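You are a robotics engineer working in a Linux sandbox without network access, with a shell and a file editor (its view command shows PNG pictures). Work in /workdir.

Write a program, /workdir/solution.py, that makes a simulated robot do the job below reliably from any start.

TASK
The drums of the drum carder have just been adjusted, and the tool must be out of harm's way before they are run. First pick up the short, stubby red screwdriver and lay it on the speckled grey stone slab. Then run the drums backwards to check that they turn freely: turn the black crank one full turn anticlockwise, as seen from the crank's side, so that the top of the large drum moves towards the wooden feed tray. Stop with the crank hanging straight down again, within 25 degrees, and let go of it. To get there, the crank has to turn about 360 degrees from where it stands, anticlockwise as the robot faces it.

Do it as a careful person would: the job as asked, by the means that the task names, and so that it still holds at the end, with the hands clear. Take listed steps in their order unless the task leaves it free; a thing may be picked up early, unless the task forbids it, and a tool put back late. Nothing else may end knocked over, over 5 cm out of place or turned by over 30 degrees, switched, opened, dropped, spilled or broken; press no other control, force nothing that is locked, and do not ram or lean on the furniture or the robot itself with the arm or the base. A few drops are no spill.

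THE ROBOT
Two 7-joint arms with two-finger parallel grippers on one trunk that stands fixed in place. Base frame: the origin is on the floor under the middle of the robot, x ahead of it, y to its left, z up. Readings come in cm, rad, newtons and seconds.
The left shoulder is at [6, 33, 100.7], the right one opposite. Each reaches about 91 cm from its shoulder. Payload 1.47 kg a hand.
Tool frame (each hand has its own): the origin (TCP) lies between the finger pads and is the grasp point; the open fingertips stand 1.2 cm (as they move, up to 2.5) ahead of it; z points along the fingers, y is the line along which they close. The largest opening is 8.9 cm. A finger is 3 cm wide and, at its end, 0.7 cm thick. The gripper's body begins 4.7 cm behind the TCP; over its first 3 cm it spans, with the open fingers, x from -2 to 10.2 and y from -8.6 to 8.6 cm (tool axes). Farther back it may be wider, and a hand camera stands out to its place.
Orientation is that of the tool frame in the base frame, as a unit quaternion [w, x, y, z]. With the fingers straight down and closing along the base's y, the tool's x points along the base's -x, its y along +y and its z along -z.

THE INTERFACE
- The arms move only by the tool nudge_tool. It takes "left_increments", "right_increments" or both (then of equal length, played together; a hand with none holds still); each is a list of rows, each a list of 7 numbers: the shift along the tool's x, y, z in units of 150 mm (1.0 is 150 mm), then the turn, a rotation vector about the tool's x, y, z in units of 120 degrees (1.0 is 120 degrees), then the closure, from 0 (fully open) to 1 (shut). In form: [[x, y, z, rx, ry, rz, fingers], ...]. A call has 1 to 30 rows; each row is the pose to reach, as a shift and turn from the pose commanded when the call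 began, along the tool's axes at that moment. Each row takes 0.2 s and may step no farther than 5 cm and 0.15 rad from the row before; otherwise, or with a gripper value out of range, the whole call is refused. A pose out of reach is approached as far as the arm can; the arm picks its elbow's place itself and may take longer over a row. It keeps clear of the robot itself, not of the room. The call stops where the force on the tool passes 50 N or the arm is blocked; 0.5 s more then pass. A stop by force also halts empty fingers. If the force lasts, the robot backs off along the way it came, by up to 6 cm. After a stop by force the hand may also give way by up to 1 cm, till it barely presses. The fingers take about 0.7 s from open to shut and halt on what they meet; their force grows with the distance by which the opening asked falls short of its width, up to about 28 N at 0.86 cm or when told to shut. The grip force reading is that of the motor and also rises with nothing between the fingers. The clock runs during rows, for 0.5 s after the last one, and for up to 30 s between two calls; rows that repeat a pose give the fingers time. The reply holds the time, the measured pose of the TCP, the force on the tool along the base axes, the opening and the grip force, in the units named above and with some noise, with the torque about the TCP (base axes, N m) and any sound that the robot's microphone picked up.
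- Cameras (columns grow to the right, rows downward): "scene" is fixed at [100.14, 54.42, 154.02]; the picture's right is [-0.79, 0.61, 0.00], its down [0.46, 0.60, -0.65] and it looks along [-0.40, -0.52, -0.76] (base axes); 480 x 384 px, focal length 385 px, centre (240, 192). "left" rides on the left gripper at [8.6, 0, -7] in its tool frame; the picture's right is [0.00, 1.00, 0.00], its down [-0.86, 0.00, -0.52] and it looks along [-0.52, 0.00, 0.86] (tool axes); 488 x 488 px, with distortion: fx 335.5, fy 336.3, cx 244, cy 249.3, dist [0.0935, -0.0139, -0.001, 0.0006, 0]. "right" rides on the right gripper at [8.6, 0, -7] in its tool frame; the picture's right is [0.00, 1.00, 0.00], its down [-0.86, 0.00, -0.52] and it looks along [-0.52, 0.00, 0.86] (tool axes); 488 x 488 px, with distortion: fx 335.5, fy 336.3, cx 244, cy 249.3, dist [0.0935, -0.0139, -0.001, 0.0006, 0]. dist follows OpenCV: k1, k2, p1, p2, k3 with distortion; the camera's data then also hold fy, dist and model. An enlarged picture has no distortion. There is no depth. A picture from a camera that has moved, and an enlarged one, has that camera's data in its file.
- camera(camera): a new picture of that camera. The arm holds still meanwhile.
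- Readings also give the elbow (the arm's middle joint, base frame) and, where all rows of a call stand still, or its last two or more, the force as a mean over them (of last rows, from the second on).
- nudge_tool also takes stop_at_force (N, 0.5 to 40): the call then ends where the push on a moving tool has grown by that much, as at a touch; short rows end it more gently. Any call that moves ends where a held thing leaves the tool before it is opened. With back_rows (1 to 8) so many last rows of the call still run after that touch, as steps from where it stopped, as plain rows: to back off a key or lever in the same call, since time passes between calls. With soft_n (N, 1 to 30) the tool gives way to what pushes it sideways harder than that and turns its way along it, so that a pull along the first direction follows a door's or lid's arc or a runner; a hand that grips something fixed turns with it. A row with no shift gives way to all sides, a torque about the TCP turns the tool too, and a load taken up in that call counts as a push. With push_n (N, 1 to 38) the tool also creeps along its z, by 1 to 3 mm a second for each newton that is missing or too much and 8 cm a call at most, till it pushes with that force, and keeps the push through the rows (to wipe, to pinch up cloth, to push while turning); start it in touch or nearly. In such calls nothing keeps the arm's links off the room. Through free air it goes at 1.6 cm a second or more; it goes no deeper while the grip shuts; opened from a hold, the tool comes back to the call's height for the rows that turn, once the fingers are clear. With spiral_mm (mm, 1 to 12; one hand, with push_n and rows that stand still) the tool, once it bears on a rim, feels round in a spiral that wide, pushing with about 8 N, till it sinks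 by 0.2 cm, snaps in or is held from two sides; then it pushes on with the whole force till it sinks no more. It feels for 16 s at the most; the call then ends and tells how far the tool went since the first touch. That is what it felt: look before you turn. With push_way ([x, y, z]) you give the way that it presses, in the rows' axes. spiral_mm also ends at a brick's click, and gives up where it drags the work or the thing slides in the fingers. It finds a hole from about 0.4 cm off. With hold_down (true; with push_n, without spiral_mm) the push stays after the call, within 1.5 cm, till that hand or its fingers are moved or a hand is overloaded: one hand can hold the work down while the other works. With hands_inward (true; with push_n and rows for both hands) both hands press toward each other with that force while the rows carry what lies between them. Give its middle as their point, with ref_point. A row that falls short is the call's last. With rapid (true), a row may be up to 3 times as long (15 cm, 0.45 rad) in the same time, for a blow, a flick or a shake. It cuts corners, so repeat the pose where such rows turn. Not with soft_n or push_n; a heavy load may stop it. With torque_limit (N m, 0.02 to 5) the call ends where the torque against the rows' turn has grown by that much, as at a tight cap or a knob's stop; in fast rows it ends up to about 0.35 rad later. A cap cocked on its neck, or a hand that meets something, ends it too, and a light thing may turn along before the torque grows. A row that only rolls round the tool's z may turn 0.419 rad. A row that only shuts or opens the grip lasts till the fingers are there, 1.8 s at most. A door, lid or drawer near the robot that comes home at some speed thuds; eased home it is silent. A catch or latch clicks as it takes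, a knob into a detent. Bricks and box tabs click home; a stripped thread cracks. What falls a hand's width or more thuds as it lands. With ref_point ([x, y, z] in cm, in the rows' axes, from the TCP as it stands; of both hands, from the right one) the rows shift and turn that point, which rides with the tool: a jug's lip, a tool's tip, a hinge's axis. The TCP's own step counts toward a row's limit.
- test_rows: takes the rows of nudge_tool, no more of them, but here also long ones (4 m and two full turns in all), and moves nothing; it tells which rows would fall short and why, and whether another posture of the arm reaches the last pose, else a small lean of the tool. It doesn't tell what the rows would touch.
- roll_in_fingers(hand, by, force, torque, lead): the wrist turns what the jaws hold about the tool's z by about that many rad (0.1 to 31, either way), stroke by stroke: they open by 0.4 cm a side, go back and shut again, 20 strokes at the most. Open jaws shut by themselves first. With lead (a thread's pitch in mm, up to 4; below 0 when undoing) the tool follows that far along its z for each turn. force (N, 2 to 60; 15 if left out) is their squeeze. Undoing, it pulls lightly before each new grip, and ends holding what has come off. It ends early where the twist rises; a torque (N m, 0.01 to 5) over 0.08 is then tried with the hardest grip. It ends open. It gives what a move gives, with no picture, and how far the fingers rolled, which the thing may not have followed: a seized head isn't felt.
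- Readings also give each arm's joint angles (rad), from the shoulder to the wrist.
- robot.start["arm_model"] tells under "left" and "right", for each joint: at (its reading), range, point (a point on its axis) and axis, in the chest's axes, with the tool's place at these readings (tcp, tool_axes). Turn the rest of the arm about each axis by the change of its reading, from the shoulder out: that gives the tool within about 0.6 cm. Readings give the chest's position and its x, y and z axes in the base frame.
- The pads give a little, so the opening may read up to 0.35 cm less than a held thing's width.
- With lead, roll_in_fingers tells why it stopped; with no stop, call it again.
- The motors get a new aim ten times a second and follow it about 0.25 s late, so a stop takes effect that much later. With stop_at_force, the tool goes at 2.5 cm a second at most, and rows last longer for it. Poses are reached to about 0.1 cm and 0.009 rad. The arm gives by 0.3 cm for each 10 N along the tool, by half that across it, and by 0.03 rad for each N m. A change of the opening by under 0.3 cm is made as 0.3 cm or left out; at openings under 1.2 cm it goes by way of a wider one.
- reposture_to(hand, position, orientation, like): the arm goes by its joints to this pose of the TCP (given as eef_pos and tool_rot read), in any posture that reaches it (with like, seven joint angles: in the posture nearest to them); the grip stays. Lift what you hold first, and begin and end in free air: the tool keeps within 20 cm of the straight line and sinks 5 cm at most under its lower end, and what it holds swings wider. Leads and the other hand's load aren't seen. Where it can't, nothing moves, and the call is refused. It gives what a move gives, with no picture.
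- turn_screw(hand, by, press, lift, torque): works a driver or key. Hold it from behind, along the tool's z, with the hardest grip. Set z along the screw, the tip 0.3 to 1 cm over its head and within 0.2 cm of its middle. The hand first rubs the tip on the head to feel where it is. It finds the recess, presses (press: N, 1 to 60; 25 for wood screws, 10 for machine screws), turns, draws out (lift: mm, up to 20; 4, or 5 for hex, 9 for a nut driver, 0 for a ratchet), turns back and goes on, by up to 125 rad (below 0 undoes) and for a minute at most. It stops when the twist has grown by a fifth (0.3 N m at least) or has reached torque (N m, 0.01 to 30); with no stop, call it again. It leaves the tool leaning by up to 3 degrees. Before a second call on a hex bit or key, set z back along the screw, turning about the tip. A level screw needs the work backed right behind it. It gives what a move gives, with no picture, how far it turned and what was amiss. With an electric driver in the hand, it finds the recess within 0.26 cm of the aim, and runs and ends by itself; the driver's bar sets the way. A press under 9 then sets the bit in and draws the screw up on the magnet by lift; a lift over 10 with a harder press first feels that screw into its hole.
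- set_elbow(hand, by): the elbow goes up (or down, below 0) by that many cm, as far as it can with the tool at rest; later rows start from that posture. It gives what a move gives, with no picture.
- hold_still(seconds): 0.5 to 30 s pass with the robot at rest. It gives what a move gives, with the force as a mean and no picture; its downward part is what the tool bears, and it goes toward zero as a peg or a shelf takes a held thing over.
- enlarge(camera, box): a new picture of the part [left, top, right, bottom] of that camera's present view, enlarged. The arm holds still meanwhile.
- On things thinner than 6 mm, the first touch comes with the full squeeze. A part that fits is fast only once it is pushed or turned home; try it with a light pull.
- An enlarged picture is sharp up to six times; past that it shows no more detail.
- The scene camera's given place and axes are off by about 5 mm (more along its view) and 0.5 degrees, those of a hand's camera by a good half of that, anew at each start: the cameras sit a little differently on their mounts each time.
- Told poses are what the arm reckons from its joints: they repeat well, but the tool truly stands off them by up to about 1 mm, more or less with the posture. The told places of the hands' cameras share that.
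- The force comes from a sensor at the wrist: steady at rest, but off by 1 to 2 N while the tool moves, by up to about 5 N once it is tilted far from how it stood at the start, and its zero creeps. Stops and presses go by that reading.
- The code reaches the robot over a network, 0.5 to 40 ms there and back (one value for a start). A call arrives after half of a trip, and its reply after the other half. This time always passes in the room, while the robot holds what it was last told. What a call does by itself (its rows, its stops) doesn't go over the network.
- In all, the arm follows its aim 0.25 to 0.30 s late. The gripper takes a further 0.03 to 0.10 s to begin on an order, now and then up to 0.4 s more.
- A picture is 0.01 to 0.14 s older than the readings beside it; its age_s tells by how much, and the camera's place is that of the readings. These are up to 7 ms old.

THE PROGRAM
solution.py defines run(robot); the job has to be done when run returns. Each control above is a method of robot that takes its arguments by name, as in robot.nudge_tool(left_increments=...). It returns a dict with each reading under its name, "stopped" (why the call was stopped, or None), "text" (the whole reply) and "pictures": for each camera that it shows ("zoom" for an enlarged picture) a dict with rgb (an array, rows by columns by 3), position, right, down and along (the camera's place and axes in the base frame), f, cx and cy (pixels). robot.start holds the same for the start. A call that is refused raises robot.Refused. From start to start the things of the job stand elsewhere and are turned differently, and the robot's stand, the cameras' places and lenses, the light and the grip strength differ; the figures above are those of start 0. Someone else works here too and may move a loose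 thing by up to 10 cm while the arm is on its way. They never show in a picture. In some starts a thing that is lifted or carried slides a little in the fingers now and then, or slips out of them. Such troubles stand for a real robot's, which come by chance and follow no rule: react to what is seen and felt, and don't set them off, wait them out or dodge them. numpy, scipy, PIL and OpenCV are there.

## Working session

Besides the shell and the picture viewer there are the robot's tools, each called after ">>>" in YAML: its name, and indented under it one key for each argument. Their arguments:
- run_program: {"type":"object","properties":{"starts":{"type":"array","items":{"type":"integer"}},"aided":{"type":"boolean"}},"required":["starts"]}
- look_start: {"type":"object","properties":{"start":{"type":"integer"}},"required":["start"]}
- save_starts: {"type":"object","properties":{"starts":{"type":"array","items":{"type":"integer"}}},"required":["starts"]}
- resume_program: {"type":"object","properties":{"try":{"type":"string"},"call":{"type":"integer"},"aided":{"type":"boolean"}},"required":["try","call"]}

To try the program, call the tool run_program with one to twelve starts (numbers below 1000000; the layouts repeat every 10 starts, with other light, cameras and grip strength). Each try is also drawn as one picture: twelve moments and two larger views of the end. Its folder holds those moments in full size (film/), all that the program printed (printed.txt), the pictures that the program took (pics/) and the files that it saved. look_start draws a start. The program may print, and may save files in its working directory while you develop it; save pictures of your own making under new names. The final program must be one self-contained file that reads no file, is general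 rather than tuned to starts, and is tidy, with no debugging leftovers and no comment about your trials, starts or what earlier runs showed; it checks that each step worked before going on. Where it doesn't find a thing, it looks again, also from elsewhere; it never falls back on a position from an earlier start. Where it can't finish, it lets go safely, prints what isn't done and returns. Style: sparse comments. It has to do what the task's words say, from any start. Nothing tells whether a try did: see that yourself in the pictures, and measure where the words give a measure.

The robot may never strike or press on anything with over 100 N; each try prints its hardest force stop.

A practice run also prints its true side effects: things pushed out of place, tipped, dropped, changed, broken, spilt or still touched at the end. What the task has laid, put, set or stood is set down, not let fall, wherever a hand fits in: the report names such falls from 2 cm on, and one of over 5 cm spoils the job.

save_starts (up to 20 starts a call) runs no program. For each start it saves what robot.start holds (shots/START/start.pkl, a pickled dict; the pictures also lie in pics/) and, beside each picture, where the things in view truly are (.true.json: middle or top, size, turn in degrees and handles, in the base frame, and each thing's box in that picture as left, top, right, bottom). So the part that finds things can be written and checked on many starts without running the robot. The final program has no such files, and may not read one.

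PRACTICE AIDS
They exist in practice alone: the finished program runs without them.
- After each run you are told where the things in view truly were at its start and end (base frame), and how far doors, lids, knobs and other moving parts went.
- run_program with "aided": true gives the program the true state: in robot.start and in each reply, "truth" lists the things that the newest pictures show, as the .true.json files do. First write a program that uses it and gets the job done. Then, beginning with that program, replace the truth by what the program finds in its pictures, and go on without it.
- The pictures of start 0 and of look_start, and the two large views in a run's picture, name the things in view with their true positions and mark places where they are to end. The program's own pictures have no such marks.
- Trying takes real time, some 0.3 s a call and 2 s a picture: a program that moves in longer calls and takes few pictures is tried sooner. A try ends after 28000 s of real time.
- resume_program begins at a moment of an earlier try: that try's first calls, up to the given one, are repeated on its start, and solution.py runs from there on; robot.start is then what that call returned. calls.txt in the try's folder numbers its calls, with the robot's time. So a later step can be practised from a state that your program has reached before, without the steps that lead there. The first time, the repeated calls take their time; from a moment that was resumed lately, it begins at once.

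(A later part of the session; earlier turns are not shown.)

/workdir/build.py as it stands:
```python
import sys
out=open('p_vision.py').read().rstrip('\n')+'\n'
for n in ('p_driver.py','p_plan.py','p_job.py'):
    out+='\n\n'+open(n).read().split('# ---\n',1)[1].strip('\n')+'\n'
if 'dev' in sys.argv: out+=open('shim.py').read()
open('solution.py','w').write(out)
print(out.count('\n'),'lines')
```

```bash
cd /workdir && cat p_job.py
```

```text
from p_plan import *
# ---


class Unfinished(Exception):
    """A step that could not be done."""


class Slipped(Exception):
    """The screwdriver has left the fingers."""


class Body:
    """Moves the arms, works the fingers and takes the pictures."""

    def __init__(self, robot):
        self.robot, self.readings = robot, robot.start
        self.arms = {hand: Arm(hand, robot.start) for hand in HANDS}
        self.opening = dict.fromkeys(HANDS, OPEN)

    def pose(self, hand):
        return tool_pose(self.readings, hand)

    def width(self, hand):
        return self.readings[hand + "_width"]

    def view(self, camera):
        picture = self.robot.camera(camera=camera)["pictures"][camera]
        return View(picture, camera, self.readings) if camera in HANDS else View(picture)

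    def play(self, hand, start, positions, rotations, **options):
        """One call from the pose commanded last through these poses; tells whether it ran to its end."""
        shifts = (positions - start[0]) @ start[1] / 15
        turns = Rot.from_matrix(start[1].T @ rotations).as_rotvec() / np.radians(120)
        rows = np.column_stack([shifts, turns, np.full(len(shifts), 1 - self.opening[hand] / OPEN)])
        self.readings = self.robot.nudge_tool(**{hand + "_increments": rows.tolist()}, **options)
        return not self.readings["stopped"]

    def set_fingers(self, hand, opening):
        self.opening[hand] = opening
        for _ in range(3):
            position, rotation = self.pose(hand)
            if self.play(hand, (position, rotation), np.array([position] * 4), np.array([rotation] * 4)):
                return

    def reposture(self, hand, position, rotation):
        """Goes there with the elbow up and all joints far from their stops."""
        orientation = np.roll(Rot.from_matrix(rotation).as_quat(), 1)
        self.readings = self.robot.reposture_to(hand=hand, position=position.tolist(), orientation=orientation.tolist(),
                                                like=[0, 0.15, 0, 1.7, 0, 1.2, 0])

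    def route(self, hand, position, rotation, lifts, step):
        """Poses on the way to a goal, by way of points that far out from its start and its end."""
        arm, (start, facing) = self.arms[hand], self.pose(hand)
        swings, twists = swing_and_twist(np.array([facing, rotation]))
        bearings = arm.bearing(np.array([start, position]))
        # Twists are counted as the last joint is wound, so that the tool never turns through its stop.
        wound = np.array([arm.roll_sense * self.readings[hand + "_joint angles"][-1], 0])
        twists = bearings + wound + wrapped(twists - bearings - wound)
        ends = np.column_stack([[start, position], swings, twists])
        outs = np.pad(way_out(np.array([facing, rotation])), ((0, 0), (0, 4)))
        poses = []
        for first, last in chain(ends[0], *(end + lift * out for end, lift, out in zip(ends, lifts, outs) if lift), ends[1]):
            change = last - first
            count = max(np.linalg.norm(change[:3]) / step, (np.linalg.norm(change[3:6]) + abs(change[6])) / 0.11)
            poses += list(np.linspace(first, last, int(count) + 2)[1:])
        poses = np.array(poses)
        rotations = turned(poses[:, 3:6]) @ aimed(poses[:, 6], 0.0)
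        return arm.drawn_in(poses[:, :3], rotations), rotations

    def move(self, hand, position, rotation, lifts=(0, 0), step=3.5, **options):
        """Tells whether the tool got there."""
        positions, rotations = self.route(hand, position, rotation, lifts, step)
        for rows in np.array_split(np.arange(len(positions)), len(positions) // 21 + 1):
            if not self.play(hand, self.pose(hand), positions[rows], rotations[rows], **options):
                return False
            there, facing = self.pose(hand)
            askew = Rot.from_matrix(facing.T @ rotations[rows[-1]]).magnitude()
            if np.linalg.norm(there - positions[rows[-1]]) > 1 or askew > 0.035:
                return False
        return True

    def travel(self, hand, position, rotation, carder, load=(), step=3.5):
        """Moves by the lowest way that keeps the hand and its load clear of the carder and the bench."""
        points = np.vstack([*hand_points(round(self.width(hand), 1)), *load])

        def crowding(lifts):
            positions, rotations = self.route(hand, position, rotation, lifts, 0.8)
            swept = placed(points, positions, rotations)
            room = np.minimum(carder.clearance(swept), swept[..., 2] - carder.origin[2] - Ground.SLAB_THICKNESS).min(1)
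            near_ends = [room[end] + 0.3 * np.linalg.norm(positions - positions[end], axis=1) for end in (0, -1)]
            return shortfall(room, np.minimum(np.minimum(*near_ends), 2.5) - 0.2).max()

        choices = sorted(product((0, 2, 4, 7, 10, 15, 22), repeat=2), key=lambda lifts: lifts[0] + 1.5 * lifts[1])
        clear = next((lifts for lifts in choices if crowding(lifts) == 0), None)
        return self.move(hand, position, rotation, clear or min(choices, key=crowding), step)


class Job:
    def __init__(self, robot):
        self.body = Body(robot)
        self.carder = self.mounts = self.slab = self.grasp = None
        self.carder_views = {}
        self.failed_grasps = []

    def go(self, hand, position, rotation, opening=None):
        """Travels there; the fingers narrow before the way and widen after it."""
        if opening is not None and opening < self.body.opening[hand]:
            self.body.set_fingers(hand, opening)
        if not any(self.body.travel(hand, position, rotation, self.carder) for _ in range(2)):
            raise Unfinished(f"the {hand} arm did not get where it had to")
        if opening is not None and opening > self.body.opening[hand]:
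            self.body.set_fingers(hand, opening)

    def rest_pose(self, hand):
        return self.body.arms[hand].shoulder + [46, 0, 18], aimed(0.0, 0.2)

    def park(self, hand):
        self.go(hand, *self.rest_pose(hand))

    def raise_hands(self):
        for hand in HANDS:
            position, rotation = self.body.pose(hand)
            self.body.move(hand, np.r_[position[:2], self.rest_pose(hand)[0][2]], rotation)
            try:
                self.body.reposture(hand, *self.rest_pose(hand))
            except self.body.robot.Refused:
                self.park(hand)

    def look(self, hand, survey=None):
        """A picture from the hand; the first one of a survey's name also goes into the fit of the carder."""
        view = self.body.view(hand)
        if survey and survey not in self.carder_views:
            views = {**self.carder_views, survey: view}
            carder, mounts, found = best_fit(fit_carder(guess, self.mounts, views.values(), 0.6)
                                             for guess in scattered([self.carder], 1.5, 16))
            if found > 0.75:
                self.carder, self.mounts, self.carder_views = carder, mounts, views
        return view.mounted(self.mounts[hand])

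    def find_carder(self):
        start = self.body.readings
        scene = View(start["pictures"]["scene"])
        views = [View(start["pictures"][hand], hand, start) for hand in HANDS]
        for shift, least in ((None, 0.9), ((3, -5, 7), 0.88), ((-3, 12, 6), 0.85), ((5, -7, 0), 0.8)):
            if shift:
                for hand in HANDS:
                    position, rotation = self.body.pose(hand)
                    self.body.move(hand, position + shift, rotation)
                scene, views = self.body.view("scene"), [self.body.view(hand) for hand in HANDS]
            carder, mounts, found = best_fit(fit_carder(guess, {view.hand: find_mount(view) for view in views}, views, 1.5)
                                             for guess in scattered(list(guess_carders(scene)), 2.5, 25))
            if found > least:
                self.carder, self.mounts = carder, mounts
                self.carder_views = {view.hand: view for view in views}
                self.slab = Ground(scene, carder).slab_middle()
                return
        raise Unfinished("the carder was not found")

    def looks_at(self, spots):
        """Takes the left hand to a view of each spot in turn."""
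        arm, seen = self.body.arms["left"], []
        for spot in spots:
            if any(np.linalg.norm(spot - other) < 4 for other in seen):
                continue
            seen.append(spot)
            azimuth, survey = arm.bearing(spot), None
            if self.carder.covers(spot):
                spot = self.carder.to_base([self.carder.to_own(spot)[0], 25, 6])
                azimuth, survey = self.carder.place[3], "tray"
            pose = plan_look(arm, spot, azimuth, self.carder)
            if pose and self.body.travel("left", *pose, self.carder):
                yield self.look("left", survey)

    def bench_spots(self):
        """A sweep of the bench beside the tray."""
        return self.carder.to_base([(x, y, 1.3) for x, y in ((16, 36), (-2, 36), (-6, 22), (-20, 22), (-18, 38), (-30, 32))])

    def find_slab(self, views):
        """Brings the slab's place up to date by the first view that shows it."""
        for view in views:
            middle = Ground(view, self.carder).slab_middle(self.slab)
            if middle is not None:
                self.slab = middle
                return True
        return False

    def screwdriver_in(self, view, near):
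        ground = Ground(view, self.carder)
        fits = [fit_handle(view, outline, ground) for outline in red_outlines(view)]
        drivers = [driver for driver, cost in fits if cost < 0.75]
        return min(drivers, key=lambda driver: np.linalg.norm(driver.centre - near), default=None), ground

    def red_spots(self, near):
        """Where the scene camera shows red of about the handle's size, the nearest first."""
        view = self.body.view("scene")
        ground, spots = Ground(view, self.carder), []
        for outline in red_outlines(view):
            level = ground.height(view.on_level(outline, ground.bench + 6).mean(0)) + Screwdriver.REST
            rim = view.on_level(outline, level)
            if np.ptp(rim, axis=0).max() < 12:
                spots.append(rim.mean(0))
        return sorted(spots, key=lambda spot: np.linalg.norm(spot - near))

    def find_screwdriver(self, near, from_here):
        def spots():
            yield near
            yield from self.red_spots(near)[:3]
            yield from self.carder.to_base([(x, 23, 6) for x in (10, 17, 24)])
            yield from self.bench_spots()

        def views():
            if from_here:
                yield self.look("left")
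            yield from self.looks_at(spots())

        for view in views():
            driver, ground = self.screwdriver_in(view, near)
            if driver:
                return driver, ground
        raise Unfinished("the screwdriver was not found")

    def back_out(self, hand, distance):
        position, rotation = self.body.pose(hand)
        self.body.move(hand, position + distance * way_out(rotation), rotation, step=2)

    def draw_out(self, driver, ground):
        """Draws the screwdriver with a fingertip to where it is easier to take; tells where that is."""
        goal = (15.3, 23.5, 0) if self.carder.covers(driver.centre) else (0, 37, 0)
        way = (self.carder.to_base(goal) - driver.centre) * [1, 1, 0]
        way /= max(1, np.linalg.norm(way) / 10)
        drag = plan_drag(self.body.arms.values(), driver, way, ground) if np.linalg.norm(way) > 1 else None
        if drag is None:
            return None
        hand, rotation = drag.hand, drag.rotation
        if hand == "right":
            self.park("left")
        self.go(hand, drag.position + UP + 6 * way_out(rotation), rotation, 0.0)
        if (self.body.move(hand, drag.position + 1.2 * UP, rotation, step=0.5, stop_at_force=4)
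                and not self.body.move(hand, drag.position - 0.6 * UP, rotation, step=0.25, stop_at_force=3)):
            self.body.move(hand, self.body.pose(hand)[0] + drag.way, rotation, step=0.4,
                           push_n=4, push_way=(-UP @ rotation).tolist())
        self.body.move(hand, self.body.pose(hand)[0] + UP, rotation, step=0.3)
        self.back_out(hand, 6)
        if hand == "right":
            self.park("right")
        return driver.centre + drag.way

    def pick_up(self, grasp, driver):
        """Closes in step by step, watching the screwdriver; tells whether the fingers have it."""
        out, shift = way_out(grasp.rotation), np.zeros(3)
        self.go("left", grasp.position + 7 * out, grasp.rotation, grasp.pinch.opening)
        for back in (7, 2.2, 0):
            goal = grasp.position + shift + back * out
            if back < 7:
                self.body.move("left", goal, grasp.rotation, step=0.5, stop_at_force=5)
            view = self.look("left")
            seen = self.screwdriver_in(view, driver.centre)[0]
            in_place = seen.gap_to(driver) < (0.6 if back else 1.0) if seen else shows_handle(view, driver)
            if not in_place:
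                break
            if back < 7 and np.linalg.norm(self.body.pose("left")[0] - goal) > 0.9:
                self.failed_grasps.append(grasp)
                break
            if seen:
                shift = (seen.at(grasp.shape[0]) - driver.at(grasp.shape[0])) * [1, 1, 0]
        else:
            self.body.set_fingers("left", 0.0)
            if grasp.pinch.fits(self.body.width("left")):
                self.grasp = grasp
                return True
            self.failed_grasps.append(grasp)
            self.body.set_fingers("left", grasp.pinch.opening)
        self.back_out("left", 8 - back)
        return False

    def check_hold(self):
        if self.body.readings["stopped"]:
            self.body.set_fingers("left", 0.0)
        if not self.grasp.pinch.fits(self.body.width("left")):
            raise Slipped

    def lift(self):
        self.back_out("left", 4)
        self.check_hold()

    def carry(self, position, rotation):
        load = (self.grasp.held.surface() - self.grasp.position) @ self.grasp.rotation
        for _ in range(3):
            arrived = self.body.travel("left", position, rotation, self.carder, load, step=2)
            self.check_hold()
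            if arrived:
                return
        raise Unfinished("the way was blocked with the screwdriver in the hand")

    def touch_down(self, position, rotation):
        """Lowers the screwdriver till it bears on what is under it."""
        for force in (4, 10):
            self.body.move("left", position - 0.4 * UP, rotation, step=0.4, stop_at_force=force)
            self.check_hold()
            if self.body.pose("left")[0][2] < position[2] + 0.5:
                return

    def release(self):
        self.body.set_fingers("left", self.grasp.pinch.opening)
        self.grasp = None
        self.back_out("left", 10)

    def lay_on_slab(self):
        """Carries the screwdriver to the slab, which it keeps an eye on, and sets it down; tells where."""
        def views():
            yield self.look("left")
            yield self.body.view("scene")
            self.carry(position + 16 * way_out(rotation), rotation)
            yield self.look("left")

        def over_stone():
            return tries_left == 0 or Ground(self.look("left"), self.carder).carries(laid, 1 + 0.4 * tries_left)

        self.lift()
        for tries_left in range(5, -1, -1):
            aimed_at = self.slab
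            laying = plan_laying(self.body.arms["left"], self.grasp, aimed_at, self.carder)
            if laying is None:
                raise Unfinished("the slab is out of reach")
            position, rotation, laid = laying
            self.carry(position + 4 * UP, rotation)
            if not self.find_slab(views()) or np.linalg.norm(self.slab - aimed_at) > (2.5 if tries_left > 2 else 4):
                continue
            self.body.move("left", position + 1.2 * UP, rotation, step=0.7, stop_at_force=8)
            self.check_hold()
            if over_stone():
                self.touch_down(position, rotation)
                if over_stone():
                    self.release()
                    return laid.centre
            self.lift()
        raise Unfinished("no clear place on the slab was found")

    def lies_on_slab(self, driver, ground):
        middle = ground.slab_middle(self.slab)
        central = middle is not None and np.linalg.norm(middle - driver.centre) < 4
        return abs(driver.pitch) < 0.15 and (central or ground.carries(driver, 1.8))

    def put_screwdriver_away(self):
        if self.slab is None and not self.find_slab(self.looks_at(self.bench_spots())):
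            raise Unfinished("the slab was not found")
        near, from_here, laid, drags = self.carder.to_base([15, 23, 6]), False, False, 0
        for _ in range(16):
            driver, ground = self.find_screwdriver(near, from_here)
            if laid and self.lies_on_slab(driver, ground):
                self.park("left")
                return
            near, from_here, laid = driver.centre, True, False
            grasp = plan_grasp(self.body.arms["left"], driver, ground, self.slab, self.failed_grasps)
            if drags < 5 and (grasp is None or grasp.hold < 0.3):
                drawn_to = self.draw_out(driver, ground)
                if drawn_to is not None:
                    near, from_here, drags = drawn_to, False, drags + 1
                    continue
            if grasp is None:
                raise Unfinished("the screwdriver lies where the fingers cannot get at it")
            try:
                if self.pick_up(grasp, driver):
                    near, laid = self.lay_on_slab(), True
            except Slipped:
                near = self.body.pose("left")[0]
                near[2] = ground.height(near) + Screwdriver.REST
                self.release()
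        raise Unfinished("the screwdriver did not come to lie on the slab")

    def crank_pose(self, angles):
        """The right hand's pose on the crank's grip, from above and leaning away from the carder."""
        rotation = aimed(self.carder.place[3] + np.pi, np.radians(-15))
        return self.carder.crank_point(angles, -7.2) - 1.1 * rotation[:, 2], rotation

    def measure_crank(self, expected):
        """The crank's angle, counted so that it is nearest to the expected one."""
        (grip,), rotation = self.crank_pose(expected)
        (lowest,), _ = self.crank_pose(0.0)
        for position in (np.r_[grip[:2], max(lowest[2] + 28, grip[2] + 14)], grip - 12 * rotation[:, 2], lowest + 36 * UP):
            self.go("right", position, rotation)
            angle = find_crank(self.look("right", "crank"), self.carder)
            if angle is not None:
                return expected + wrapped(angle - expected)
        raise Unfinished("the crank was not found")

    def wind(self, angle, goal):
        """Takes the crank's grip, turns it toward the goal and lets go; tells how far the hand got."""
        (grip,), rotation = self.crank_pose(angle)
        self.go("right", grip - 12 * rotation[:, 2], rotation, 4.4)
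        self.body.move("right", grip - 3 * rotation[:, 2], rotation, step=2)
        if self.body.move("right", grip, rotation, step=0.5, stop_at_force=8):
            self.body.set_fingers("right", 0.0)
            stops = np.linspace(angle, goal, int(abs(goal - angle) / 0.8) + 2)
            for first, last in chain(*stops):
                if not 1.2 < self.body.width("right") < 2.8:
                    break
                positions = self.crank_pose(np.linspace(first, last, 10))[0]
                angle = last
                if not self.body.play("right", (positions[0], rotation), positions[1:], np.array([rotation] * 9),
                                      stop_at_force=20):
                    break
            self.body.set_fingers("right", 4.4)
        self.body.move("right", self.body.pose("right")[0] - 12 * rotation[:, 2], rotation, step=2)
        return angle

    def turn_crank(self):
        angle = self.measure_crank(0.0)
        goal = 2 * np.pi + np.clip(angle, -0.2, 0.2)
        for _ in range(4):
            angle = self.measure_crank(self.wind(angle, goal))
            if abs(angle - goal) < 0.12:
                self.park("right")
                return
        raise Unfinished(f"the crank stands {abs(np.degrees(goal - angle)):.0f} degrees off a full turn")

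    def let_go(self):
        """Puts a held screwdriver back where it was taken, frees the crank and raises the hands."""
        if self.grasp:
            with suppress(Slipped, Unfinished):
                self.carry(self.grasp.position + 4 * way_out(self.grasp.rotation), self.grasp.rotation)
            with suppress(Slipped):
                self.touch_down(self.grasp.position, self.grasp.rotation)
            self.release()
        if self.body.opening["right"] < self.body.width("right") - 1:
            self.body.set_fingers("right", 4.4)
            self.back_out("right", 10)
        for hand in HANDS if self.carder else ():
            self.park(hand)


def run(robot):
    job = Job(robot)
    to_do = ["lay the screwdriver on the slab", "turn the crank once anticlockwise"]
    try:
        job.find_carder()
        job.raise_hands()
        for step in (job.put_screwdriver_away, job.turn_crank):
            step()
            to_do.pop(0)
    except (Unfinished, robot.Refused) as trouble:
        with suppress(Unfinished, robot.Refused):
            job.let_go()
        print(f"Not done: {'; '.join(to_do)} ({trouble}).")
```

```bash
cd /workdir && timeout 500 python3 mock.py 2 60 | tail -8; python3 build.py >/dev/null; awk 'length>125' solution.py | wc -l; python3 -m pyflakes solution.py 2>&1 | head; python3 build.py dev
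```

```text
L6 a23.1 b24.6 y-4 ds[0. 0.] G-4 [ 59. -15.  -0.] h0.4 off 0.0 short[release l reach 52.7 e 2.4 q [-1.9  0.7  1.8  3.2 -0.1 -0.6 -1.1]]
60 of 60
0
python3.13: No module named pyflakes
1279 lines
```

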